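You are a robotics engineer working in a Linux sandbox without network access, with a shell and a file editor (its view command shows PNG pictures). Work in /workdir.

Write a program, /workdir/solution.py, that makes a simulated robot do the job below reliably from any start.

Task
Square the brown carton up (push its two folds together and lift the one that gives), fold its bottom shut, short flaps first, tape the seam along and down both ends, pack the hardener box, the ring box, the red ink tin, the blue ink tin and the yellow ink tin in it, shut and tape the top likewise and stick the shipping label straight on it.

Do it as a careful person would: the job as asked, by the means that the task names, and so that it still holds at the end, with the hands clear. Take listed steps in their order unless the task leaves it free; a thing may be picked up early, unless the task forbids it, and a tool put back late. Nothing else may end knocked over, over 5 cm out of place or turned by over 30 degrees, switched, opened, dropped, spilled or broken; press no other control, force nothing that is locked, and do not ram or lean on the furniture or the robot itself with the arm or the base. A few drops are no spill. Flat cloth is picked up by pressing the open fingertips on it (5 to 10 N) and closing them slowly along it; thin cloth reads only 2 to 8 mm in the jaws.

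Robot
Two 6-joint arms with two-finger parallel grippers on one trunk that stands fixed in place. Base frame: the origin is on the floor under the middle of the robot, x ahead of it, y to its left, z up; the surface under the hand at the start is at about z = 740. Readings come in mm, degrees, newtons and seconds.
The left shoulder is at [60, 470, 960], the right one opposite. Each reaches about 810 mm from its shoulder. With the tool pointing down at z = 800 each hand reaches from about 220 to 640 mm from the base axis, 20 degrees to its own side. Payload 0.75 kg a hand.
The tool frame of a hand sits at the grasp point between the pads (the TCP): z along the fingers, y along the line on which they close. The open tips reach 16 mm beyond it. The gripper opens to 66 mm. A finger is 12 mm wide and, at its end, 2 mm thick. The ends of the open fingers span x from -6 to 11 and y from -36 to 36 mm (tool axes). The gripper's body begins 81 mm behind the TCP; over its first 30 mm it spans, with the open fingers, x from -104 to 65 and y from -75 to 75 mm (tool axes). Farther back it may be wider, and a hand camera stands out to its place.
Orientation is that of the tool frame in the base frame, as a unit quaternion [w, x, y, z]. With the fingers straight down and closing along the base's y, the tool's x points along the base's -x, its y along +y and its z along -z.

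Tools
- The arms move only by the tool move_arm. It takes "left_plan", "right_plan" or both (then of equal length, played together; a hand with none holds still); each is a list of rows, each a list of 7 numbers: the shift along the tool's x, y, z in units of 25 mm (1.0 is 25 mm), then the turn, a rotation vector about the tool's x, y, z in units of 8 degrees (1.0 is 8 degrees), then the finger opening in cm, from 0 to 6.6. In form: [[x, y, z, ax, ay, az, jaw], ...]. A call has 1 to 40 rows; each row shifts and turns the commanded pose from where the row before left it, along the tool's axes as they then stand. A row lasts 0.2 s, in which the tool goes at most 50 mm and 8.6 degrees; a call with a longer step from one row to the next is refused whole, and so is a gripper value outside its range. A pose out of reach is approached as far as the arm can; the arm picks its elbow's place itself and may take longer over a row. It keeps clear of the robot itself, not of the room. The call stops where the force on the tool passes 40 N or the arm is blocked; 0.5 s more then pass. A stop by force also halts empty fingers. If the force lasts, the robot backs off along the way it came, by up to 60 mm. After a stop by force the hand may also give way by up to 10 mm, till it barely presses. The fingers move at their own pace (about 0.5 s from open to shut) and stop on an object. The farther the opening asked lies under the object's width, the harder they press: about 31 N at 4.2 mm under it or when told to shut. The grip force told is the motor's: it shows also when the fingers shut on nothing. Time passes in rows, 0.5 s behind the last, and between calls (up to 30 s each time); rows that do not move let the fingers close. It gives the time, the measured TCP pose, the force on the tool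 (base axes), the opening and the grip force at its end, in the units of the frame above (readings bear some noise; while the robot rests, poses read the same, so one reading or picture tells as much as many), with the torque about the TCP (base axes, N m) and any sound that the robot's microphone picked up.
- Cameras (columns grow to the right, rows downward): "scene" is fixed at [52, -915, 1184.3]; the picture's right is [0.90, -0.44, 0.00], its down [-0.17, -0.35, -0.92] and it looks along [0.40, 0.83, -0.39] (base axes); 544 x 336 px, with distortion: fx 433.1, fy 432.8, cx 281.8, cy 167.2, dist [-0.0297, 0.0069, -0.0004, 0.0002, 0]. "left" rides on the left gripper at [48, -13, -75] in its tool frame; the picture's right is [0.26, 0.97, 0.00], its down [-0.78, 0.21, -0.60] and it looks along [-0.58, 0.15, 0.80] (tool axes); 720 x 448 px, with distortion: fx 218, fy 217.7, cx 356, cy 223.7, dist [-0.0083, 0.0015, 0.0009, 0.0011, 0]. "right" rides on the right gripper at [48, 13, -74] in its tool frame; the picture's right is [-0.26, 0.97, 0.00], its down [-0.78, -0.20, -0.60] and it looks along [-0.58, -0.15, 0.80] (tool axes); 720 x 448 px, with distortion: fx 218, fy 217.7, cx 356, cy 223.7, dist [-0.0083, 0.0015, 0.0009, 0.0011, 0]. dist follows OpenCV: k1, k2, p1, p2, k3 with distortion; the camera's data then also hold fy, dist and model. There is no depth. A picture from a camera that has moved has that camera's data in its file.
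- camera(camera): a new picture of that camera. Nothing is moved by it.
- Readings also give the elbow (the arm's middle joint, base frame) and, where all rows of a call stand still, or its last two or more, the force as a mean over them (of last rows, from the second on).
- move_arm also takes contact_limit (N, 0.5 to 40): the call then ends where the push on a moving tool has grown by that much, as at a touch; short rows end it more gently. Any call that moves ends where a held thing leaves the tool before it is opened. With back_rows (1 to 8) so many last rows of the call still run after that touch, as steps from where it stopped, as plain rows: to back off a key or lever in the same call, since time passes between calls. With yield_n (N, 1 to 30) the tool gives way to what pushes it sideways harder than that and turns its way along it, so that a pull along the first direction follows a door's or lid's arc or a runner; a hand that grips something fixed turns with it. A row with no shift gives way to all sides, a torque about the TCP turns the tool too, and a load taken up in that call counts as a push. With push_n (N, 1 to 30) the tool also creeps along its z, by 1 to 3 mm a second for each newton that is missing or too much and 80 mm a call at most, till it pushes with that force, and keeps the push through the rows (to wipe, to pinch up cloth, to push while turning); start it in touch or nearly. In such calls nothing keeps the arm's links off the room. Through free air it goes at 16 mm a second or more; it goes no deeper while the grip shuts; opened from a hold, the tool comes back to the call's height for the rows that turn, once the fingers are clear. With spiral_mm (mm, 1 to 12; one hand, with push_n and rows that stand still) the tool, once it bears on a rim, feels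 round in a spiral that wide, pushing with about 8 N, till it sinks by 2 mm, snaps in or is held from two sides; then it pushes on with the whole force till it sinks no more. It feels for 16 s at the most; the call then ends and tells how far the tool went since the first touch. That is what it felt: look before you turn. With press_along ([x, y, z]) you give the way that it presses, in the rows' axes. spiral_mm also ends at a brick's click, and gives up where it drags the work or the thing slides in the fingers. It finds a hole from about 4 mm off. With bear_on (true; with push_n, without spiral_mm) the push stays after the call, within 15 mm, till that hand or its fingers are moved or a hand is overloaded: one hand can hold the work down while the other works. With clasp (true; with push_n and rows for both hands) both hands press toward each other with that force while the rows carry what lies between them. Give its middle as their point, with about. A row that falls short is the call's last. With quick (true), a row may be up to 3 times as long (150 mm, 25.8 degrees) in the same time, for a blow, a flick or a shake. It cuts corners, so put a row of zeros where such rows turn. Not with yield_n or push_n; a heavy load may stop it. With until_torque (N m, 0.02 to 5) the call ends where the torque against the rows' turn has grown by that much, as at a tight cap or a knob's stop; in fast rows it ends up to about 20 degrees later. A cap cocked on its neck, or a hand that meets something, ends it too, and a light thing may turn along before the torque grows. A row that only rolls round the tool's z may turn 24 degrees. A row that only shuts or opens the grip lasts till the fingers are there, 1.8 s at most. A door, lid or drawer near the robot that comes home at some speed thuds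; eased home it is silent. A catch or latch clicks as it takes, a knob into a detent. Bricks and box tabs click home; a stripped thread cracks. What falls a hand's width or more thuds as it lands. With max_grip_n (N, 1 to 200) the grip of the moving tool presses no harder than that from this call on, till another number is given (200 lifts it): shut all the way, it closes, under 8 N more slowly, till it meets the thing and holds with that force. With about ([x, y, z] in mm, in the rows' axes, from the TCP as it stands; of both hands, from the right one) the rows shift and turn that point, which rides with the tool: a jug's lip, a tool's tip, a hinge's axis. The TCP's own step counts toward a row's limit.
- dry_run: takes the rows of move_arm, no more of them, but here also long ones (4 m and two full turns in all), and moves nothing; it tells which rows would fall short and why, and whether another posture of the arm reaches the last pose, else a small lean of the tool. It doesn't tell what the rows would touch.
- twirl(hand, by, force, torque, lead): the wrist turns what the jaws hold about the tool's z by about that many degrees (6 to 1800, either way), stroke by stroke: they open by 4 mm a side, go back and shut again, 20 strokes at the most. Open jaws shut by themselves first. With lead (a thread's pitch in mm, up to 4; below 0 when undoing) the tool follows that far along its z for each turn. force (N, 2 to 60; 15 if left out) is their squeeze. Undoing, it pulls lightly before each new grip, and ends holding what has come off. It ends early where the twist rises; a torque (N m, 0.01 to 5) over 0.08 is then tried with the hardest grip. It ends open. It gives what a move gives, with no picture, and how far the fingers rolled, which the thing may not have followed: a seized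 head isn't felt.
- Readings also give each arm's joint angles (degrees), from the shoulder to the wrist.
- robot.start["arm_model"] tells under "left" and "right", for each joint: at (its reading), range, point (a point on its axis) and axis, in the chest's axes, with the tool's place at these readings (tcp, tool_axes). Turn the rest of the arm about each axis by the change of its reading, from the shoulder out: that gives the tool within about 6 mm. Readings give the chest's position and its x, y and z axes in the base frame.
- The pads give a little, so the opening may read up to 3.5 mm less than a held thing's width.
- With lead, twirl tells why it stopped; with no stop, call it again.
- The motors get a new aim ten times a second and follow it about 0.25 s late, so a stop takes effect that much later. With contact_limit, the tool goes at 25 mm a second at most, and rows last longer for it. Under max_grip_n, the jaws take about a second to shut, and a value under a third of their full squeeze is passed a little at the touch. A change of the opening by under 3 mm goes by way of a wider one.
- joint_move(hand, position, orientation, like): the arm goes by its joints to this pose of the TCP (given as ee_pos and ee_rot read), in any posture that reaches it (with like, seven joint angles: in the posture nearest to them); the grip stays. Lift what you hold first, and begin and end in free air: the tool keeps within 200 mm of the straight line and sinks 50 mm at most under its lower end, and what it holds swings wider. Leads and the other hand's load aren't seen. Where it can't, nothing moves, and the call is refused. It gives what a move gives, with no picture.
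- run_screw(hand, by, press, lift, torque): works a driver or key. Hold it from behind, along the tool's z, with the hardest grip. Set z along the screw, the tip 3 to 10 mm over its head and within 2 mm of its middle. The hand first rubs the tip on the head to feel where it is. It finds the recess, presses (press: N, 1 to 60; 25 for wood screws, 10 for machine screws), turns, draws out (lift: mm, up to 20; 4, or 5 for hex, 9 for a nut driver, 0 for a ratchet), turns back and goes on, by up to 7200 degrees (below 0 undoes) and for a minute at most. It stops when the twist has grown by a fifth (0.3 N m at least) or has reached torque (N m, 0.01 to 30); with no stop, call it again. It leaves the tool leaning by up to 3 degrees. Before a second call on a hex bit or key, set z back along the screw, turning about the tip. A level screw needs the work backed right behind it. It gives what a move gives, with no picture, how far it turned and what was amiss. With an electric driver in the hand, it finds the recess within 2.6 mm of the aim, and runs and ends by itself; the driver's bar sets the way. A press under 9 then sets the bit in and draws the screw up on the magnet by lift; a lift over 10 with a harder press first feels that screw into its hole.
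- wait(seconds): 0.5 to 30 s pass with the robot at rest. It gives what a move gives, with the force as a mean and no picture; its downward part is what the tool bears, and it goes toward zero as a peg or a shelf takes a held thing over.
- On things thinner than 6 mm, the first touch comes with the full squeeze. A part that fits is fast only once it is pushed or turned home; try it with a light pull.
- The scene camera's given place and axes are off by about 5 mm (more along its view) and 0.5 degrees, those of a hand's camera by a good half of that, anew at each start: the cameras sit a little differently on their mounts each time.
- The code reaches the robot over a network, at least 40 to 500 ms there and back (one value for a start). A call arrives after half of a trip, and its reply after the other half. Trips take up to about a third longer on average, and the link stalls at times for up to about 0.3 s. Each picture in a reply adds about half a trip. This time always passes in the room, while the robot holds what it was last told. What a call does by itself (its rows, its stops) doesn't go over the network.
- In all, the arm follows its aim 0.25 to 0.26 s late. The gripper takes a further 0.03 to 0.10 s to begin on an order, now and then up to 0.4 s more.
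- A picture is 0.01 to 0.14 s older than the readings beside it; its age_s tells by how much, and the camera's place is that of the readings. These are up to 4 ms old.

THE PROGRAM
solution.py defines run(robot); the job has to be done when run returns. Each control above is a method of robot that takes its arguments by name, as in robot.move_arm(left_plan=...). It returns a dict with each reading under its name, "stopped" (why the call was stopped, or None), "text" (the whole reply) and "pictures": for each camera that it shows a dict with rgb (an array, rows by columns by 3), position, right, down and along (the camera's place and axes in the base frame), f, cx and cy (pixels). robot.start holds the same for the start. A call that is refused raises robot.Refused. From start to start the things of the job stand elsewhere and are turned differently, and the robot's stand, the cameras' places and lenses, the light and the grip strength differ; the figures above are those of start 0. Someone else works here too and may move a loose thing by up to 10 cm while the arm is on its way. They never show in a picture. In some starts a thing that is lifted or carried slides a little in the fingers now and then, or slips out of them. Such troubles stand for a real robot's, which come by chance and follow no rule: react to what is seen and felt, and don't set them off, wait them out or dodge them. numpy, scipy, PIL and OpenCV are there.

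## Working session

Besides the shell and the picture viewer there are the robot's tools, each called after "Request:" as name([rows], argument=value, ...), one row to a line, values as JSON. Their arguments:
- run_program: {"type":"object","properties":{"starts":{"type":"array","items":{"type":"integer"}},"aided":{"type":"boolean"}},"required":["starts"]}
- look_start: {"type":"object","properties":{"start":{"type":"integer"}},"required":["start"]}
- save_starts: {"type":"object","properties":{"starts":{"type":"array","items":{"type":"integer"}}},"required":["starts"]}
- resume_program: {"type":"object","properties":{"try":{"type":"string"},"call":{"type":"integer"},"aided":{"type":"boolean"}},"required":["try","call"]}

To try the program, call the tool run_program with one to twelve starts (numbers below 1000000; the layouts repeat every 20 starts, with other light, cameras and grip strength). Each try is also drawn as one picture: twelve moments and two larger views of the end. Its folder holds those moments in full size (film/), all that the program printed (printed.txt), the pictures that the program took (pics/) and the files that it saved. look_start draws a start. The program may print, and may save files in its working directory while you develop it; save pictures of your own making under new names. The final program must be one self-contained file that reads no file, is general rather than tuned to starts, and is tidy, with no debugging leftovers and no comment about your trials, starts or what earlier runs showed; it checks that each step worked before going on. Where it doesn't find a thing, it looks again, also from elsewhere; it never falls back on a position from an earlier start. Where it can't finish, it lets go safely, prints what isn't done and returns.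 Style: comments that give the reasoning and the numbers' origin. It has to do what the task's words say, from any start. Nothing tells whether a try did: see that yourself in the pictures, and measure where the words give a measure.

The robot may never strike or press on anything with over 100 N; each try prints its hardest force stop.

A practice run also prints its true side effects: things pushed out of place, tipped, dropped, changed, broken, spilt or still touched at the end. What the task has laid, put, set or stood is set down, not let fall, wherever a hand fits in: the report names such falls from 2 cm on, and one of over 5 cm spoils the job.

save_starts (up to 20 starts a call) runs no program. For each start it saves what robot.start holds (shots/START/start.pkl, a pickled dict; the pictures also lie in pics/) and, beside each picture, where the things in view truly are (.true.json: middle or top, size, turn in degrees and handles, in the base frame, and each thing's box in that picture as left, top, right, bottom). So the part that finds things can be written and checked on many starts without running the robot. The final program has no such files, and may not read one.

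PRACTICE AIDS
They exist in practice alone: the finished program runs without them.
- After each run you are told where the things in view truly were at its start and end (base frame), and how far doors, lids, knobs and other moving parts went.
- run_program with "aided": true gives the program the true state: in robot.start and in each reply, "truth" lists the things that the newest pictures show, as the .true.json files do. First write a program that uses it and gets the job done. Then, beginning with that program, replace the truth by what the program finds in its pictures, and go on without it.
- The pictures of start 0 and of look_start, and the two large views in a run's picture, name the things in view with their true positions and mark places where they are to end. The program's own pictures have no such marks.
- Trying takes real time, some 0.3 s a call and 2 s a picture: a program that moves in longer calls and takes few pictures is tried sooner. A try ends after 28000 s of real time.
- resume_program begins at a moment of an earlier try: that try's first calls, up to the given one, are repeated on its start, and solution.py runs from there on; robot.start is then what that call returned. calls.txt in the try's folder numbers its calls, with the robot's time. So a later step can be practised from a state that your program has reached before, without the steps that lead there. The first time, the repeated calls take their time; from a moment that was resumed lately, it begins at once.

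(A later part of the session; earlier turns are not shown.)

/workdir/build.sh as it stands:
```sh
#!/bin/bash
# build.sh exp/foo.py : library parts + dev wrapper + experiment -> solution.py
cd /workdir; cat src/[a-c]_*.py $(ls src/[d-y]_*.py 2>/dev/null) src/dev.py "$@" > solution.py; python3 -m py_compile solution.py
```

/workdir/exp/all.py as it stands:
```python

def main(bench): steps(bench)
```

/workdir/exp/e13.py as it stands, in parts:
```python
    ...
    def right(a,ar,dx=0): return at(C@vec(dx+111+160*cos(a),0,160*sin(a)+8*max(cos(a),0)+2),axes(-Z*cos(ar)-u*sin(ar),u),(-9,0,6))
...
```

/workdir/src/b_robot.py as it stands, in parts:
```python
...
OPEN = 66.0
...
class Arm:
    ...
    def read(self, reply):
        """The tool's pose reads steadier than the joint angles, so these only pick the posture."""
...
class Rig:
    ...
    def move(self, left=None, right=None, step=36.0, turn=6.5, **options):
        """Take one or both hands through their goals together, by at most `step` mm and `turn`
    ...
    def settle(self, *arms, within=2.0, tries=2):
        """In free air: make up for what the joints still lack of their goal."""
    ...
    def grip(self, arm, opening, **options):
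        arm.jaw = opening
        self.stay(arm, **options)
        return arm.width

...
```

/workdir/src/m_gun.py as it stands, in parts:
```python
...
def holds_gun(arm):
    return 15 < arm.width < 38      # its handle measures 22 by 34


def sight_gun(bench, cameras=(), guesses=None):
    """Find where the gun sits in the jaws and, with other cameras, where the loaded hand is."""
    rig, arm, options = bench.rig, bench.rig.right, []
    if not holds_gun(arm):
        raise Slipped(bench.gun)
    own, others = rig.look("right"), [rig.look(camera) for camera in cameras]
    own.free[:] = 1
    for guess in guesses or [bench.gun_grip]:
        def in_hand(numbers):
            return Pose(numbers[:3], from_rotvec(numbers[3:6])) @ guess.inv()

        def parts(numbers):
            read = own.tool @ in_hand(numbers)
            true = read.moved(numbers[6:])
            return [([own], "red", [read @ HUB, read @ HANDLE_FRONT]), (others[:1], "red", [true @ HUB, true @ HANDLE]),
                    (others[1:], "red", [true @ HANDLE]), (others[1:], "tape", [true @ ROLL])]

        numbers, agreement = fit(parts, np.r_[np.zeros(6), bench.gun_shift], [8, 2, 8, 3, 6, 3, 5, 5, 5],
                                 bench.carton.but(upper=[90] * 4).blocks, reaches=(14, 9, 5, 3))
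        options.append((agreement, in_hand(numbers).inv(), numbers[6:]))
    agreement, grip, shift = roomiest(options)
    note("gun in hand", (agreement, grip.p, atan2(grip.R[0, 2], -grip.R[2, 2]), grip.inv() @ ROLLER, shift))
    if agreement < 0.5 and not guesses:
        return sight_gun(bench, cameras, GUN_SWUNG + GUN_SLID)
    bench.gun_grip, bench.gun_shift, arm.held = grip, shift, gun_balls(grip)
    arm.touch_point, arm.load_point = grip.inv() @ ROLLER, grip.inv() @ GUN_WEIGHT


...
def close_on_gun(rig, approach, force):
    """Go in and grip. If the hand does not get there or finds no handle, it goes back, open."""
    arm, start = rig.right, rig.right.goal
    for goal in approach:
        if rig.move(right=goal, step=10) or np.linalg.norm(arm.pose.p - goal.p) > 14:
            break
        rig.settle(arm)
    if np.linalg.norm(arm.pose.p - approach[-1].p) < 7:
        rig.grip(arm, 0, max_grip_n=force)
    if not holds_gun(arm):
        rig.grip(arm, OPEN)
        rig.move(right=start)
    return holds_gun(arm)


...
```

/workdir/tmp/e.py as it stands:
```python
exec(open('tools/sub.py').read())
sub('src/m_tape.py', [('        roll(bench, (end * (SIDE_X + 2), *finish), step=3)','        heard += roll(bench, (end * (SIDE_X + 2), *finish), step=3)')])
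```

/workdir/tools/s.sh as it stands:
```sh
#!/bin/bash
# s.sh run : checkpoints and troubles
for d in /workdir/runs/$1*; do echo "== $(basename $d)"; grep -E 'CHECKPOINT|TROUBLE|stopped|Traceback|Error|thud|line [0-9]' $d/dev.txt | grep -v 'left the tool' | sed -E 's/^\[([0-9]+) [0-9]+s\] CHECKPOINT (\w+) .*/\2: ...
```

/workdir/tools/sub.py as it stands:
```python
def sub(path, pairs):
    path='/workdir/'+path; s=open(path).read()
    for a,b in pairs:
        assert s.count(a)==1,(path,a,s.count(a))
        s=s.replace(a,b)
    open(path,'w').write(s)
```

```bash
cd /workdir && cat src/p_job.py && cat src/d_room.py
```

```text
# ----------------------------------------------------------------------------------------------
# The job
# ----------------------------------------------------------------------------------------------

def shut_short_flaps(bench):
    """If the second pinch feels wrong too, the long flaps will show whether the short ones are in."""
    for _ in range(3):
        if fold_short_flaps(bench, taping_place(bench, bench.carton)) and min(bench.carton.upper[:2]) > 70:
            return


def shut_long_flaps(bench):
    """From 36 degrees on, the open fingers can span both flaps and hold them down."""
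    for _ in range(3):
        if min(bench.carton.upper[2:]) > 37:
            return
        bend_long_flaps(bench, 89)
    if min(bench.carton.upper[2:]) < 34:
        raise Trouble("the long flaps do not shut")


def tape_end(bench):
    """The first strip counts if its two tails were both heard and seen, a later one if either."""
    first = True
    for _ in range(5):
        if bench.tails_heard is None:
            if taping_room(bench, bench.carton, GUN_SWUNG[1])[0] < -2:
                move_carton(bench, taping_place(bench, bench.carton))
            shut_long_flaps(bench)
            take_gun(bench)
            tape_seam(bench)
            put_gun_back(bench)
        if bench.tails_heard is not None:
            holding, seen = tape_shown(bench)
            heard, bench.tails_heard = bench.tails_heard, None
            if holding and (heard and seen if first else heard or seen):
                return
            first = False
    raise Trouble("the tape does not hold the seam")


def tidy_up(bench):
    for _ in range(3):
        if bench.gun_hangs or bench.gun_fallen and not bench.rig.right.load:
            take_gun(bench)
        if not bench.rig.right.load:
            return
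        put_gun_back(bench)


def let_go(bench):
    """After trouble: ease off, draw both hands up, and set down what they still hold."""
    rig = bench.rig
    for arm in rig.arms.values():
        arm.bias = np.zeros(6)
        if arm.held is None and not arm.load:
            arm.jaw = min(arm.width + 20, OPEN)
        with suppress(Trouble):
            rig.move(**{arm.side: arm.pose}, step=8)
            for _ in range(4):
                if gap_to_blocks(balls_of(arm), [TABLE_BLOCK, *bench.blocks(bench.gun)]) < 25:
                    rig.move(**{arm.side: arm.goal.ahead(-12).moved(30 * Z)}, step=10)
    for _ in range(3):      # a thing may slip again while it is being put down
        with suppress(Trouble):
            if bench.in_hand and not lost(bench):
                put_aside(bench)
        with suppress(Trouble):
            if rig.right.load and not holds_gun(rig.right):
                find_fallen_gun(bench)
            if rig.right.load or bench.tails_heard is not None:
                tidy_up(bench)
        if not (bench.in_hand or rig.right.load):
            return


STEPS = [("finding the things", Bench.survey), ("making room", clear_space), ("squaring the carton up", square_up),
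         ("turning its bottom up", stand_on_end), ("folding the bottom's short flaps", shut_short_flaps),
         ("folding its long flaps", shut_long_flaps), ("taping the bottom", tape_end),
         ("turning the carton upright", turn_upright), ("opening it wide", flare), ("packing the five items", pack),
         ("folding the top's short flaps", shut_short_flaps), ("folding its long flaps", shut_long_flaps),
         ("taping the top", tape_end), ("laying the label on", place_label), ("pressing it on straight", press_label),
         ("putting the tape gun back", tidy_up)]


def done(bench, step):
    """Each step goes on from where things stand, so after trouble it can be tried again."""
    for _ in range(6):
        try:
            step(bench)
            return True
        except Trouble as trouble:
            print(f"Trouble: {trouble}.")
            trace()
            let_go(bench)
    return False


def run(robot):
    bench = Bench(Rig(robot))
    for k, (_, step) in enumerate(STEPS):
        if not done(bench, step):
            print("Not done: " + ", ".join(name for name, _ in STEPS[k:]) + ".")
            return
    print("The carton is packed, taped at bottom and top, and labelled.")


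# ----------------------------------------------------------------------------------------------
# Clearance: the arms are sets of balls, everything else a set of blocks.
# ----------------------------------------------------------------------------------------------

def block(frame, x, y, z):
    """A block from its extents along a frame's axes, as (pose of its middle, half sizes)."""
    low, high = np.sort(np.array([x, y, z], float), axis=1).T
    return frame @ Pose((low + high) / 2), (high - low) / 2


TABLE_BLOCK = block(Pose(), (0, 1500), (-1500, 1500), (TABLE - 300, TABLE))
STAND_BLOCK = block(Pose(), (-300, 170), (-700, 700), (500, 833))
ROBOT_BLOCKS = [STAND_BLOCK, *(block(Pose(at), (-45, 45), (-45, 45), (-130, 0)) for at in SHOULDER.values())]


def hand_balls(side, opening):
    """x, y, z and radius in the tool frame, measured in pictures of one hand by the other.
    The first FINGER_BALLS of them are the fingers."""
    balls = []
    for z, half_width, r in ((12, 7, 2.5), (3, 10, 4), (-10, 14, 6.5), (-28, 20, 10), (-52, 27, 14)):
        balls += [(a * (half_width - r), b * (opening / 2 + r), z, r) for a in (-1, 1) for b in (-1, 1)]
    balls += [(x, y, -86, 14) for x in (-7, 7) for y in np.linspace(-65, 65, 9)]
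    balls += [(x, y, z, 16) for x, z in ((-99, -111), (-104, -119), (-76, -122), (-78, -129)) for y in (-11, 11)]
    balls += [(-52, 0, -125, 16), (-12, 0, -115, 33), (30, 0, -90, 12), (52, 13 * MIRROR[side], -82, 14),
              (0, 0, -160, 38), (0, 0, -HAND, 40)]
    return np.array(balls, float)


FINGER_BALLS = 20


def arm_balls(side, q, opening, held=None):
    """The balls of the hand, of what it holds and of the two links, in the base frame."""
    tool, points, _ = chain(side, q)
    balls = hand_balls(side, opening)
    if held is not None:
        balls = np.vstack([balls, held])
    links = np.vstack([np.linspace(points[3], points[2], 7)[1:], np.linspace(points[2], points[1], 6)[1:4]])
    return np.vstack([np.column_stack([tool @ balls[:, :3], balls[:, 3]]),
                      np.column_stack([links, np.full(len(links), 40.0)])])


def gap_to_blocks(balls, blocks):
    if not blocks:
        return np.inf
    middles = np.array([pose.p for pose, _ in blocks])
    turns = np.array([pose.R for pose, _ in blocks])
    halves = np.array([half for _, half in blocks])
    beyond = np.abs((balls[None, :, :3] - middles[:, None]) @ turns) - halves[:, None]
    distance = np.linalg.norm(np.maximum(beyond, 0), axis=2) + np.minimum(beyond.max(2), 0)
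    return (distance - balls[:, 3]).min()


LATTICE = np.array(list(product((-1, 0, 1), repeat=3)), float)


def gap_of_blocks(blocks, others):
    """Between two sets of blocks, judged at the corners and at the middles of edges and faces."""
    def specks(these):
        return np.pad(np.vstack([pose @ (LATTICE * half) for pose, half in these]), ((0, 0), (0, 1)))

    return min(gap_to_blocks(specks(blocks), others), gap_to_blocks(specks(others), blocks))


def gap_between(balls, others):
    distance = np.linalg.norm(balls[:, None, :3] - others[None, :, :3], axis=2)
    return (distance - balls[:, None, 3] - others[None, :, 3]).min()


def ease(arm, poses, blocks, opening=OPEN, held=None, touched=(), others=None, near=None):
    """How freely an arm passes through tool poses: the least of its gaps and spare reach (mm) and
    joint margins (degrees), with the joint angles at the first pose. The fingers may meet the
    `touched` blocks. Of the two wrist postures it takes the better, or the one nearest to `near`."""
    first = inverse(arm.side, poses[0], near)
    flipped = np.r_[first[:3], wrap(first[3] + 180), -first[4], wrap(first[5] + 180)]
    best = None
    for start in ([first, flipped] if near is None else [first]):
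        track = [start]
        for pose in poses[1:]:
            q = inverse(arm.side, pose, track[-1])
            track.append(track[-1] + wrap(q - track[-1]))
        # With the wrist straight, its two rolls line up and must spin to follow a small turn.
        margin = min(min(joint_margin(q - arm.offsets) - 4, abs(q[4])) for q in track)
        if best is None or margin > best[0] + 10 or margin > best[0] < 10:
            best = margin, track
    room, track = best
    room = min(room, *(STRETCHED - np.linalg.norm(to_wrist(arm.side, pose)) for pose in poses))
    for q in track:
        if room < -30:
            break
        balls = arm_balls(arm.side, q, opening, held)
        room = min(room, gap_to_blocks(balls, [*arm.fixtures, *blocks]),
                   gap_to_blocks(balls[FINGER_BALLS:], [TABLE_BLOCK, *touched]))
        if others is not None:
            room = min(room, gap_between(balls, others) - 10)
    return room, track[0]


# About how far the hand's farthest part goes (mm) for each degree of each joint.
SWEEP = vec(10, 10, 8, 3.5, 3.8, 2)


def in_range(q):
    return np.clip(q, JOINT_MIN + 14, JOINT_MAX - 6)


def route(start, end, gap, wanted=25.0):
    """Joint angles (one row for each arm) to pass on the way from start to end so that gap(q)
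    stays over `wanted`; near the two ends it may be as small as it is there. Two trees of free
    moves grow till they meet, and the way through them is then pulled tight, joint by joint."""
    ends = [(q, gap(q) - 2) for q in (start, end)]
    if gap(end) < 0:
        raise Trouble("an arm has no room where it should go")

    def apart(a, b):
        return np.linalg.norm((a - b) * SWEEP, axis=-1).max(-1)

    def clear(q):
        return gap(q) >= min(wanted, *(there + 0.1 * apart(q, at) for at, there in ends))

    def reach(a, b):
        last = a
        for q in np.linspace(a, b, int(apart(a, b) / 15) + 2)[1:]:
            if not clear(q):
                return last, False
            last = q
        return b, True

    def tightened(way):
        for part, k, joint in product((0.5, 1, 0.5, 0.3), range(1, len(way) - 1), np.ndindex(start.shape)):
            before, trial, after = way[k - 1], way[k].copy(), way[k + 1]
            slack = (before + after - 2 * trial)[joint] / 2
            trial[joint] += part * slack
            if abs(part * slack) > 3 and clear(trial) and reach(trial, before)[1] and reach(trial, after)[1]:
                way[k] = trial
        return way

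    if reach(start, end)[1]:
        return [end]
    chance = np.random.default_rng(0)
    trees = [[start]], [[end]]
    for k in range(1500):
        spread = min(10 + k / 3, 90)
        aim = chance.uniform(in_range(np.minimum(start, end) - spread), in_range(np.maximum(start, end) + spread))
        for tree in (trees[k % 2], trees[1 - k % 2]):
            branch = tree[np.argmin(apart(np.array([branch[-1] for branch in tree]), aim))]
            aim, met = reach(branch[-1], aim)
            tree.append(branch + [aim])
        if met:
            rest, way = trees[0][-1][1:] + trees[1][-1][-2::-1], [start]
            while rest:
                skip = next((i for i in range(len(rest) - 1, 0, -1) if reach(way[-1], rest[i])[1]), 0)
                way.append(rest[skip])
                rest = rest[skip + 1:]
            return tightened(way)[1:]
    raise Trouble("an arm finds no free way")


def balls_of(arm, q=None):
    q = arm.q if q is None else q
    return arm_balls(arm.side, q + arm.offsets, max(arm.jaw, arm.width), arm.held)


def travel(rig, blocks, **ends):
    """Take one or both arms through free air to poses or to joint angles."""
    arms = [rig.arms[side] for side in ends]
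    end = np.array([arm.joints_for(e) if isinstance(e, Pose) else e for arm, e in zip(arms, ends.values())])
    resting = [balls_of(arm) for arm in rig.arms.values() if arm not in arms]
    blocks = [TABLE_BLOCK, *rig.left.fixtures, *blocks]

    def gap(joints):
        moving = [balls_of(arm, q) for arm, q in zip(arms, joints)]
        return min(gap_to_blocks(np.vstack(moving), blocks), gap_between(*moving, *resting) - 10)

    def follow(way):
        pace = dict(step=22, turn=4.5) if any(arm.load for arm in arms) else {}
        stopped = rig.move(**pace, **{side: [joints[k] for joints in way] for k, side in enumerate(ends)})
        if stopped:
            raise Trouble(f"an arm was stopped on its way ({stopped})")

    now, way = np.array([arm.goal_q for arm in arms]), []
    for then in route(now, end, gap):
        # Rows cannot take a wrist through straight, so that bit is gone by the joints.
        bend = then[:, 4] - now[:, 4] + 1e-9
        straight, done = -now[:, 4] / bend, np.zeros((len(arms), 1))
        for k in np.argsort(straight):
            if 0 < straight[k] < 1:
                done = np.maximum(done, straight[k] - 7 / abs(bend[k]))
                follow([*way, now + done * (then - now)])
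                done[k], way = min(straight[k] + 7 / abs(bend[k]), 1), []
                rig.by_joints(arms[k], (now + done * (then - now))[k])
        now, way = then, [*way, then]
    follow(way)


def attitude(lean, azimuth, spin):
    """The tool pointing down, its x turned to the heading `spin`, then leaned so that its body
    goes toward the heading `azimuth`."""
    return rot(heading(azimuth + 90), lean) @ axes(-Z, heading(spin))


def homeward(arm, point):
    """The heading from a point to an arm's shoulder."""
    return atan2(*(SHOULDER[arm.side] - point)[1::-1])


def touching(point, R, contact=TIP * Z):
    """The tool pose of orientation R that brings the tool's point `contact` to a place."""
    return Pose(point - R @ contact, R)


def roomiest(options):
    """Of options that each begin with their room."""
    return max(options, key=lambda option: option[0], default=(-np.inf,))


def best(options, what, least=0.0):
    """What follows the room in the roomiest option."""
    choice = roomiest(options)
    note(what, choice)
    if choice[0] < least:
        raise Trouble(f"there is no room to {what}")
    return choice[1:]
```

```bash
cd /workdir && python3 tools/calls.py 090_start69 right 455-500 | cut -c1-220; cat tools/calls.py
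```

```text
455 1 [ 376. -296. 1038.] [-0.01, 0.65, -0.76] [  8.  -6. 110.  42.  75. -97.] w 0.0 F [4. 1. 1.] 
456 26 [ 273. -195.  899.] [0.53, 0.27, -0.81] [ 64.  -6. 139. -53.  26. -99.] w 0.0 F [1. 2. 1.] 
460 2 [ 272. -199.  889.] [0.51, 0.25, -0.82] [  64.   -5.  139.  -52.   26. -100.] w 0.0 F [-0.  0.  0.] 
461 2 [ 271. -200.  892.] [0.51, 0.24, -0.82] [  64.   -6.  139.  -51.   27. -100.] w 0.0 F [ 2.  2. -2.] 
462 3 [ 278. -187.  912.] [0.5, 0.26, -0.82] [  63.   -6.  135.  -43.   29. -110.] w 0.0 F [-0. -0. -3.] 
463 1 [ 279. -187.  913.] [0.5, 0.26, -0.82] [  63.   -6.  135.  -42.   29. -110.] w 0.0 F [-2.  0. -3.] 
464 2 [ 288. -176.  920.] [0.5, 0.25, -0.83] [  62.   -5.  131.  -39.   31. -114.] w 0.0 F [-3. -4. -1.] 
465 1 [ 288. -176.  920.] [0.5, 0.25, -0.83] [  62.   -5.  131.  -39.   31. -114.] w 0.0 F [-3. -4.  1.] 
466 1 [ 289. -175.  921.] [0.5, 0.25, -0.83] [  62.   -5.  131.  -39.   31. -114.] w 0.0 F [-2. -2.  0.] 
467 2 [ 296. -166.  921.] [0.5, 0.25, -0.83] [  62.   -3.  128.  -38.   31. -116.] w 0.0 F [-3. -5. -1.] 
468 1 [ 297. -165.  921.] [0.5, 0.25, -0.83] [  62.   -2.  128.  -38.   31. -116.] w 0.0 F [-4. -5.  0.] 
469 1 [ 298. -165.  922.] [0.5, 0.25, -0.83] [  62.   -2.  128.  -38.   32. -116.] w 0.0 F [-3. -5. -0.] 
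470 2 [ 305. -150.  920.] [0.5, 0.25, -0.83] [  62.    0.  125.  -38.   31. -116.] w 0.0 F [-3. -5.  1.] 
471 2 [ 313. -138.  913.] [0.5, 0.25, -0.83] [  61.    4.  122.  -38.   31. -116.] w 0.0 F [-4. -6.  2.] 
472 2 [ 321. -127.  904.] [0.5, 0.25, -0.83] [  61.    7.  120.  -40.   30. -113.] w 0.0 F [-3. -4.  3.] 
473 2 [ 326. -119.  893.] [0.51, 0.26, -0.82] [  61.   10.  119.  -43.   28. -111.] w 0.0 F [-4. -4.  5.] 
474 2 [ 329. -114.  879.] [0.51, 0.25, -0.82] [  61.   12.  119.  -45.   27. -108.] w 0.0 F [-1. -1.  6.] 
475 2 [ 330. -116.  861.] [0.51, 0.25, -0.83] [  61.   15.  120.  -50.   25. -103.] w 0.0 F [1. 3. 6.] 
476 9 [ 309. -140.  936.] [0.5, 0.26, -0.83] [  62.    0.  121.  -34.   34. -120.] w 0.0 F [ 2.  2. -1.] 
477 25 [ 375. -286. 1043.] [-0.03, 0.68, -0.73] [  8.  -5. 109.  44.  76. -98.] w 0.0 F [ 0.  1. -2.] 
478 0 [ 375. -286. 1044.] [-0.03, 0.68, -0.73] [  8.  -5. 109.  44.  76. -98.] w 0.0 F [-0. -0. -2.] 
479 1 [ 376. -286. 1046.] [-0.02, 0.68, -0.73] [  8.  -5. 109.  44.  75. -98.] w 66.0 F [ 0. -0. -2.] 
483 37 [ 357. -535.  858.] [0.6, 0.28, -0.75] [-34.  -1. 149.  79.  35.  52.] w 50.0 F [2. 0. 1.] 
486 6 [ 360. -538.  803.] [0.53, 0.23, -0.82] [-30.  10. 148.  92.  28.  39.] w 50.0 F [-2.  1.  1.] 
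487 1 [ 359. -538.  802.] [0.53, 0.23, -0.82] [-30.  10. 148.  92.  28.  39.] w 66.0 F [-2.  0.  1.] 
488 2 [ 357. -537.  859.] [0.61, 0.27, -0.75] [-35.  -1. 149.  79.  35.  52.] w 66.0 F [ 3. -1. -2.] 
489 1 [ 356. -537.  860.] [0.61, 0.27, -0.74] [-35.  -2. 149.  80.  35.  51.] w 50.0 F [ 3. -1. -2.] 
492 6 [ 361. -537.  803.] [0.53, 0.23, -0.82] [-30.  10. 148.  91.  28.  39.] w 50.0 F [-2.  0.  2.] 
493 1 [ 362. -538.  802.] [0.53, 0.23, -0.81] [-30.  11. 148.  93.  28.  38.] w 66.0 F [-1. -0.  2.] 
494 2 [ 357. -537.  859.] [0.61, 0.27, -0.75] [-34.  -2. 149.  80.  35.  52.] w 66.0 F [ 2. -1. -2.] 
495 1 [ 356. -536.  860.] [0.61, 0.27, -0.75] [-35.  -2. 149.  79.  36.  52.] w 50.0 F [ 0.  2. -1.] 
498 6 [ 359. -537.  804.] [0.53, 0.24, -0.81] [-31.  10. 148.  91.  28.  39.] w 50.0 F [-3.  1.  2.] 
499 1 [ 359. -538.  803.] [0.53, 0.23, -0.82] [-31.  10. 148.  91.  28.  39.] w 66.0 F [-2.  1.  1.] 
500 2 [ 357. -537.  859.] [0.61, 0.27, -0.75] [-35.  -1. 149.  79.  35.  52.] w 66.0 F [ 3. -1. -2.] 
exec(open('/workdir/tools/lib.py').read())
run,side=sys.argv[1:3]; st,L=load('/workdir/runs/'+run)
for rg in sys.argv[3:]:
    a,b=map(int,rg.split('-'))
    for e in L:
        r=e['reply']
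        if a<=e['n']<=b and side+'_joint angles' in r:
            q=np.delete(r[side+'_joint angles'],2); P=forward(side,q)
            print(e['n'],len(e['kw'].get(side+'_plan',[])),P.p.round(),P.R[:,2].round(2).tolist(),q.round(),'w',r[side+'_width'],'F',np.round(r[side+'_wrist_force']),(r['stopped'] or '')[:20])
```

```bash
cd /workdir && cat src/i_items.py
```

```text
# ----------------------------------------------------------------------------------------------
# Picking and placing the five items, which all stand on the left arm's side
# ----------------------------------------------------------------------------------------------

PAD = vec(2, 0, 8)      # the point between the fingers that is brought to an item's middle
RELEASE = 8             # how much wider than an item the jaws open to let it go
ASIDE = 200             # left of this y an item is out of the carton's way


def item_grasp(item, lean, spin):
    """The tool in an item's frame: across its width, near its top, leaning along its length."""
    return touching((item.size[2] - 9) * Z, attitude(lean, spin, spin), PAD)


def lean_of(grasp):
    return atan2(-grasp.R[2, 0], -grasp.R[2, 2])


def item_balls(item, grasp):
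    length, width, height = item.size
    r = min(width, height) / 2
    middles = [(x, y, height / 2) for x in np.linspace(r - length / 2, length / 2 - r, 4) for y in (r - width / 2, width / 2 - r)]
    return np.column_stack([grasp.inv() @ middles, np.full(len(middles), r + 1)])


def holds(arm, item):
    return abs(arm.width - item.size[1] + 1.5) < 5


def grasps(bench, item, leans):
    """Ways to take an item off the table: room, the tool in the item's frame, joint angles above."""
    arm, blocks, options = bench.rig.left, bench.blocks(item), []
    for lean, spin in product(leans, range(0, 360, 30 if item in bench.tins else 180)):
        grasp = item_grasp(item, lean, spin)
        room, q = ease(arm, [(item.pose @ grasp).moved(h * Z) for h in (80, 40, 0)], blocks)
        options.append((min(room, 15) - abs(wrap(lean, 90)) / 20 - np.abs(q - arm.q).max() / 100, grasp, q))
    return options


def best_grasp(bench, item, leans):
    """A tin that lies on its side is taken aslant from its lid's end, so that it can be stood up.
    Failing that it is taken from above, to be laid in the open."""
    if upright(item.pose):
        return roomiest(grasps(bench, item, leans))
    aslant = roomiest(grasps(bench, item, (40, 48, -40, -48)))
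    return aslant if aslant[0] > 0 else roomiest(grasps(bench, item, (70, 90, 110, -70, -90, -110)))


def slide_out(bench, item):
    """Draw an item that the jaws can't get round into the open, with the fingertips on its top."""
    rig, arm, blocks, options = bench.rig, bench.rig.left, bench.blocks(item), []
    top = item.blocks[0][0].p + item.size[2] / 2 * Z
    for azimuth, spin in product(range(0, 360, 30), range(0, 360, 90)):
        start = touching(top + 10 * heading(azimuth), attitude(25, azimuth, azimuth + spin))
        shift = 45 * heading(azimuth)
        room, q = ease(arm, [start.ahead(-80), start, start.moved(shift)], blocks, 0)
        gap = gap_of_blocks([(pose.moved(shift), half) for pose, half in item.blocks], blocks)
        options.append((min(room, gap / 2), start, shift, q))
    start, shift, q = best(options, f"slide the {item.name} out")
    arm.jaw = 0
    travel(rig, bench.blocks(), left=q)
    rig.move(left=[start.ahead(-5), Press(start, -4 * Z), Press(start.moved(1.2 * shift), -4 * Z),
                   start.moved(shift).ahead(-60)], step=8)
    item.pose, arm.jaw = item.pose.moved(shift), OPEN


def pick(bench, item, leans):
    """Lift an item off the table. Its frame is turned, as its symmetry allows, so that the jaws
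    close along its y."""
    rig, arm = bench.rig, bench.rig.left
    for _ in range(7):
        room, grasp, q = best_grasp(bench, item, leans)
        note(f"take {item.name}", (room,))
        if room < -1:
            slide_out(bench, item)
            continue
        arm.jaw = OPEN
        travel(rig, bench.blocks(), left=q)
        if not bench.stayed(item, [rig.look("left")]):
            continue
        rig.move(left=(item.pose @ grasp).moved(32 * Z), step=20)
        rig.settle(arm)
        pose, agreement = item.fitted([rig.look("left")], item.pose, bench.blocks(item), reaches=(15, 9, 5, 3))
        note("close look", (agreement, pose.p - item.pose.p))
        if agreement > 0.25 and np.linalg.norm(pose.p - item.pose.p) < 10:
            item.pose = pose
            rig.move(left=item.pose @ grasp, step=10)
            # A hand that stays high stands on the item; pushing on from there would tip it over.
            if arm.pose.p[2] < arm.goal.p[2] + 8:
                rig.settle(arm)
        if np.linalg.norm(arm.pose.p - (item.pose @ grasp).p) < 6:
            rig.grip(arm, 0, max_grip_n=20)
        if holds(arm, item):
            # The jaws centre the item between them; the other two ways it stays where it stood.
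            grasp = grasp @ Pose(((item.pose @ grasp).inv() @ arm.pose).p * (1, 0, 1))
            rig.move(left=arm.goal.moved(65 * Z), step=15)
            if holds(arm, item):
                arm.held, spin = item_balls(item, grasp), Pose(R=rot_z(grasp.yaw))
                item.pose, bench.in_hand, bench.item_grasp = item.pose @ spin, item, spin.inv() @ grasp
                return
        rig.grip(arm, OPEN)
        rig.move(left=q)
    raise Trouble(f"the {item.name} could not be picked up")


def sight_held(bench, view):
    """Take the grasp as the hand's camera shows it: the item may have slid or swung between the pads."""
    arm, item, grasp = bench.rig.left, bench.in_hand, bench.item_grasp

    def seen(numbers):
        return (Pose(numbers[:3] + PAD, rot_y(numbers[3])) @ Pose(-PAD) @ grasp.inv()).inv()

    paint, solids = item.looks[0]
    numbers, agreement = fit(lambda numbers: [([view], paint, [view.tool @ seen(numbers).inv() @ solid for solid in solids])],
                             np.zeros(4), [6, 1, 5, 5], reaches=(12, 8, 5, 3, 2))
    note("held", (agreement, numbers[:3], numbers[3]))
    grasp = seen(numbers) if agreement > 0.4 else grasp
    item.pose, arm.held, bench.item_grasp = view.tool @ grasp.inv(), item_balls(item, grasp), grasp


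def set_down(bench, pose, sideways=np.zeros(3)):
    """Lower the held item from right above a pose, or from a little to its side, let go and go
    back the same way. False, with the item still in hand, if something is in the way."""
    rig, arm, item, down = bench.rig, bench.rig.left, bench.in_hand, pose @ bench.item_grasp
    way_back = [down.moved(sideways + 52 * Z), arm.goal]
    rig.move(left=way_back[0], step=15)
    rig.settle(arm, within=1.2)
    rig.move(left=[down.moved(sideways + 8 * Z), down.moved(7 * Z)], step=7)
    if arm.force[2] > 5 and arm.pose.p[2] > arm.goal.p[2] + 6:
        rig.move(left=way_back, step=15)
        return False
    rig.move(left=Press(down, -Z), step=4)
    item.pose, arm.held, bench.in_hand = pose, None, None
    rig.grip(arm, item.size[1] + RELEASE)
    rig.move(left=arm.pose.moved(30 * Z), step=8)
    rig.move(left=way_back, step=25)
    return True


def fell_in(bench, item):
    """Whether a good part of a dropped item shows inside the open carton. It then stays there."""
    arm, carton = bench.rig.left, bench.carton
    if isinstance(carton, Thing) or np.linalg.norm(item.pose.p - carton.pose.p) > 300:
        return False
    x, y, _ = middle = carton.pose.p
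    for swerve in (0, 110, -110):
        with suppress(Trouble):
            view = bench.view_from(arm, middle, homeward(arm, middle) + swerve, 15, 350)
            plan = Plan([view], item.looks[0][0], TABLE + 40, (x - 140, x + 140), (y - 140, y + 140), carton.rim)
            spots = carton.pose.inv() @ plan.points[plan.image > 0.3]
            spots = spots[(np.abs(spots[:, :2]) < (HALF_LENGTH, HALF_WIDTH)).all(1)]
            note("fell in", (len(spots),))
            if len(spots) * Plan.CELL ** 2 > item.size[:2].prod() / 8:
                item.pose = Pose((*np.median(spots[:, :2], axis=0), FLOOR), rot_z(90))
                bench.packed.append(item)
                return True
    return False


def lost(bench):
    """After a carry: whether the item has slipped out. If so, it is looked for."""
    arm, item = bench.rig.left, bench.in_hand
    if holds(arm, item):
        return False
    item.pose, arm.held, bench.in_hand = on_table(*arm.pose.p[:2], 0), None, None
    bench.rig.grip(arm, OPEN)
    bench.rig.move(left=arm.pose.moved(30 * Z))
    if not fell_in(bench, item):
        bench.find(item)
    return True


def resting(bench, x, y):
    """How the held item is best set down at a place. For a tin that lay on its side, the hand
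    that stands it up, now or next time, is to lean toward its shoulder."""
    pose, lean, home = bench.in_hand.pose, lean_of(bench.item_grasp), homeward(bench.rig.left, vec(x, y, 0))
    if upright(pose):
        return on_table(x, y, pose.yaw)
    if abs(lean) < 60:
        return on_table(x, y, home + 180 * (lean < 0))
    return on_table(x, y, home - atan2(*pose.R[1::-1, 2]), 25.5) @ Pose(R=pose.R)


def free_spot(bench):
    """A place out of the way, in easy reach, with room for the fingers all round the held item.
    Gives the item's pose there and the joint angles above it."""
    arm, item, grasp, blocks, spots, options = bench.rig.left, bench.in_hand, bench.item_grasp, bench.blocks(), [], []
    for x, y, turn in product(range(220, 600, 15), range(ASIDE + 20, 500, 15), (0, 50, -50)):
        pose = resting(bench, x, y).turned(rot_z(turn))
        reach = np.linalg.norm((pose.p - SHOULDER["left"])[:2])
        balls = item_balls(item, pose.inv())
        if 270 < reach < 520 and min(bench.inset(ball[:3]) - ball[3] for ball in balls) > 30:
            gap = gap_to_blocks(balls, blocks)
            spots.append((min(gap, 45) - np.linalg.norm(pose.p - item.pose.p) / 50 - abs(turn) / 60, pose))
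    for worth, pose in sorted(spots, key=lambda spot: -spot[0])[:100]:
        room, q = ease(arm, [(pose @ grasp).moved(h * Z) for h in (65, 30, 0)], blocks, near=arm.q)
        options.append((min(room, 15) + worth / 3 - np.abs(q - arm.q).max() / 100, pose, q))
    return best(options, f"put the {item.name} aside", 5)


def put_aside(bench):
    rig, item = bench.rig, bench.in_hand
    for _ in range(3):
        spot, q = free_spot(bench)
        travel(rig, bench.blocks(), left=q)
        if lost(bench):
            return
        sight_held(bench, rig.look("left"))
        if set_down(bench, spot):
            return
        for other in bench.items:
            if other not in (item, *bench.packed):
                bench.find(other)
    raise Trouble(f"the {item.name} could not be set down")


def clear_space(bench):
    """Put the items that stand where the carton is to be worked on farther to the left."""
    for _ in range(2 * len(bench.items)):
        near = [item for item in bench.items if item.pose.p[1] < ASIDE]
        if not near:
            return
        leans = (0, 15, -15, 30, -30)
        item = max(near, key=lambda item: best_grasp(bench, item, leans)[0])
        pick(bench, item, leans)
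        put_aside(bench)
    raise Trouble("the items could not be put aside")
```

```bash
cd /workdir && grep -n "JOINT_M" src/a_geom.py; python3 tools/calls.py 090_start69 right 560-600 | cut -c1-160 | tail -22; tools/s.sh 090 | grep -A12 start69 | cut -c1-250 | head -30; cat tools/lib.py | head -60
```

```text
122:JOINT_MIN = vec(-175, -104, 2, -175, -105, -175)
123:JOINT_MAX = vec(175, 70, 178, 175, 126, 175)
180:    return min((q - JOINT_MIN).min(), (JOINT_MAX - q).min(), q[2] - 12.0)
571 1 [ 361. -539.  804.] [0.53, 0.23, -0.81] [-30.  10. 148.  92.  28.  39.] w 66.0 F [-1.  1.  2.] 
572 2 [ 356. -536.  858.] [0.6, 0.27, -0.75] [-34.  -2. 149.  79.  35.  52.] w 66.0 F [ 2. -0. -1.] 
573 1 [ 356. -536.  859.] [0.61, 0.27, -0.75] [-35.  -2. 149.  79.  36.  52.] w 50.0 F [ 2.  0. -1.] 
576 6 [ 360. -538.  805.] [0.53, 0.23, -0.81] [-31.  10. 148.  91.  28.  39.] w 50.0 F [-2.  1.  1.] 
577 1 [ 360. -538.  804.] [0.53, 0.23, -0.82] [-30.  10. 148.  91.  28.  39.] w 66.0 F [-2.  1.  0.] 
578 2 [ 356. -535.  861.] [0.6, 0.27, -0.75] [-34.  -2. 149.  78.  35.  54.] w 66.0 F [ 4. -0. -2.] 
579 0 [ 356. -535.  862.] [0.61, 0.27, -0.75] [-34.  -2. 149.  78.  35.  53.] w 66.0 F [ 3. -2. -1.] 
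580 2 [ 365. -529.  867.] [0.62, 0.29, -0.73] [-33.  -2. 148.  80.  36.  52.] w 66.0 F [-1. -0. -1.] 
581 1 [ 350. -534.  857.] [0.59, 0.27, -0.76] [-35.  -2. 150.  77.  35.  53.] w 50.0 F [ 1. -1. -0.] 
584 6 [ 352. -534.  798.] [0.51, 0.24, -0.83] [-30.  11. 148.  90.  27.  40.] w 50.0 F [-3.  1.  2.] 
585 2 [ 347. -539.  800.] [0.5, 0.23, -0.84] [-32.  10. 149.  87.  27.  42.] w 50.0 F [ 2. -2. -2.] 
586 2 [ 345. -541.  799.] [0.5, 0.23, -0.84] [-32.  10. 149.  86.  27.  42.] w 50.0 F [ 2.  0. -2.] 
587 4 [ 350. -545.  764.] [0.5, 0.22, -0.84] [-32.  19. 147. 103.  28.  24.] w 50.0 F [-1. -0.  3.] 
588 2 [ 344. -542.  764.] [0.5, 0.22, -0.84] [-32.  19. 149. 104.  28.  22.] w 50.0 F [ 2. -2. -4.] 
589 2 [ 346. -543.  764.] [0.5, 0.22, -0.84] [-32.  19. 148. 104.  27.  22.] w 50.0 F [-1.  1.  2.] 
590 1 [ 346. -543.  764.] [0.49, 0.22, -0.84] [-32.  19. 148. 103.  27.  23.] w 21.8 F [-2.  1.  0.] 
591 8 [ 342. -543.  842.] [0.57, 0.25, -0.78] [-36.   0. 150.  78.  33.  50.] w 21.8 F [ 2. -1. -7.] 
592 2 [ 343. -545.  881.] [0.57, 0.25, -0.78] [-36.  -8. 148.  64.  37.  67.] w 21.8 F [ 0.  1. -8.] 
594 40 [ 533. -294. 1020.] [0.39, 0.48, -0.79] [ 12.  10.  93.  31.  50. -25.] w 21.8 F [-4. -1. -5.] 
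595 8 [ 516. -185.  994.] [0.4, 0.48, -0.78] [ 27.  15.  92.  23.  40. -45.] w 21.8 F [-5. -4. -4.] 
599 0 [ 517. -185.  994.] [0.4, 0.48, -0.78] [ 27.  15.  92.  23.  40. -45.] w 21.8 F [-4. -2. -4.] 
600 0 [ 517. -185.  994.] [0.4, 0.48, -0.78] [ 27.  15.  92.  23.  40. -45.] w 21.8 F [-5. -3. -4.] 
== 090_start69
survey:25 clear:81 square:113 stood:138 short:157 long:188 taped:268 upright:286 flared:309 packed:433 short2:453 long2:482 [578 930s] TROUBLE line  done tape_end take_gun Trouble: the tape gun could not be picked up taped2:663 label:696 pressed:708 
== 090_start70
survey:25 clear:85 square:108 stood:133 short:151 long:181 taped:261 upright:283 flared:306 packed:443 short2:461 long2:488 taped2:568 label:600 pressed:613 tidy:613 
== 090_start75
survey:25 clear:77 square:110 stood:135 short:153 long:179 taped:260 upright:286 flared:310 packed:422 short2:439 long2:469 taped2:550 label:585 pressed:598 tidy:598 
== 090_start76
survey:25 clear:106 square:129 stood:154 short:173 long:202 taped:284 upright:306 flared:331 packed:471 short2:489 long2:516 taped2:676 label:709 pressed:720 tidy:720 
== 090_start77
survey:25 clear:96 square:127 stood:152 short:169 long:195 taped:271 upright:297 flared:321 packed:448 short2:466 long2:493 [547 1144s] heard thud taped2:601 label:638 pressed:651 tidy:651 
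== 090_start79
survey:25 clear:93 square:127 stood:152 short:170 long:199 taped:278 upright:300 flared:322 packed:445 short2:463 long2:490 taped2:567 label:601 pressed:612 tidy:612 
05:37:13
import pickle,sys,glob,json,os
for _f in sorted(glob.glob('/workdir/src/[a-y]_*.py')): exec(compile(open(_f).read(),_f,'exec'))
np.set_printoptions(precision=1,suppress=True,linewidth=200)
def load(run):
    d=pickle.load(open(run+'/log.pkl','rb'))
    return d['start'],d['log']
def pic(run,e):
    (c,p),=e['reply']['pictures'].items()
    return c,dict(p,rgb=cv2.imread(run+'/'+p['file'])[:,:,::-1])
def aims(st,L):
    """yield (entry, {side:(q,q_aim)}) for the move calls of a whole (not resumed) run"""
    A={s:forward(s,np.delete(st[s+'_joint angles'],2)) for s in SIDES}
    for e in L:
        if e['call']!='move_arm': continue
        r=e['reply'];o={}
        for s in SIDES:
            q=np.delete(r[s+'_joint angles'],2)
            for row in e['kw'].get(s+'_plan',[]): A[s]=A[s]@Pose(vec(*row[:3])*25,from_rotvec(vec(*row[3:6])*8))
            if r['stopped']: A[s]=forward(s,q)
            o[s]=(q,inverse(s,A[s],q))
        yield e,o
def survey_dir(s): return f'/workdir/runs/{40+s//10:03d}_start{s}'
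def all_truth(st,L):
    T={}
    for r in [st]+[e['reply'] for e in L]:
        for t in r.get('truth',[]): T[(t['name'],tuple(t['centre'])) if t['name']=='ink tin' else t['name']]=t
    return T
class _Still:
    def __init__(self,st): self.start=st
def views_of(run,rig=None,want=None):
    st,L=load(run); rig=rig or Rig(_Still(st)); out=[]
    for a in rig.arms.values(): a.read(st)
    for e in L:
        if e['call']=='camera':
            if want is None or e['n'] in want:
                c,p=pic(run,e); v=View(rig,c,p); v.n=e['n']; v.truth=e['reply'].get('truth'); out.append(v)
        elif 'left_joint angles' in e['reply']:
            for a in rig.arms.values(): a.read(e['reply']); a.jaw=a.width
    return rig,out,all_truth(st,L)
def grid(ims,cols):
    h=max(i.shape[0] for i in ims); w=max(i.shape[1] for i in ims); M=np.zeros((h*-(-len(ims)//cols),w*cols,3),np.uint8)
    for k,i in enumerate(ims): M[k//cols*h:k//cols*h+i.shape[0],k%cols*w:k%cols*w+i.shape[1]]=i if i.ndim==3 else i[...,None]
    return M
def show(ims,cols,sc=1,name='/workdir/tmp/m.png'):
    cv2.imwrite(name,cv2.resize(grid(ims,cols),None,fx=sc,fy=sc,interpolation=cv2.INTER_AREA)[:,:,::-1])
def calibrated(s):
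    rig,V,T=views_of(survey_dir(s)); d=pickle.load(open(f'/workdir/tmp/cal{s}.pkl','rb')); rig.white=d['white']
    for k,a in rig.arms.items(): a.offsets,a.sag,b=d['cal'][k]; a.base=Pose(*b)
    for k,m in d['mounts'].items(): rig.mounts[k]=Pose(*m)
    for v in V: v.place()
    return rig,V,T,d['flat']
def drawn(v,parts,blocks=(),reach=4,crop=None,z=2):
    im=cv2.resize(v.rgb,None,fx=z,fy=z,interpolation=cv2.INTER_CUBIC); allp=[]
    for paint,solids in parts:
        o=Outline(v,solids,paint,reach,blocks); at=v.project(o.points(np.vstack(solids)))
        for a,e,op,f in zip(at,o.edge,o.open,o.found):
            if op: cv2.circle(im,tuple(np.int32(np.round((a+.5)*z-.5))),1,(0,255,0) if f and np.linalg.norm(a-e)<2 else (255,0,255),-1); allp.append(a)
    if crop:
        c=np.mean(allp,0) if allp else vec(360,224); x=int(np.clip(c[0]-crop/2,0,v.width-crop)*z); y=int(np.clip(c[1]-crop/2,0,v.height-crop)*z)
        im=im[y:y+int(crop*z),x:x+int(crop*z)]
```

```bash
cd /workdir && python3 - <<'E'
exec(open('tools/sub.py').read())
sub('src/m_gun.py',[("""    arm, start = rig.right, rig.right.goal
    for goal in approach:
""","""    arm, start = rig.right, rig.right.goal
    rig.settle(arm, within=5, tries=3)
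    for goal in approach:
"""),
("""    if not holds_gun(arm):
        rig.grip(arm, OPEN)
        rig.move(right=start)
""","""    if not holds_gun(arm):
        rig.grip(arm, OPEN)
        arm.bias = np.zeros(6)
        rig.move(right=start)
""")])
sub('src/i_items.py',[("""        rig.grip(arm, OPEN)
        rig.move(left=q)
""","""        rig.grip(arm, OPEN)
        arm.bias = np.zeros(6)
        rig.move(left=q)
""")])
E
./build.sh exp/all.py && time python3 tools/mock.py -q 3 9 2>&1 | tail -15 | cut -c1-250
```

```text
    low: slide the carton along -0.1
    low: way in 5.3
    low: way in 5.9
done
3 mock: robot time 817 s, 340 calls, 157 pics, cpu 63.4 s
    low: take ring box 0.2
    low: way in 5.3
    low: way in 5.4
done
9 mock: robot time 796 s, 324 calls, 154 pics, cpu 55.8 s
real	1m59.713s
user	1m59.542s
sys	0m0.133s
```

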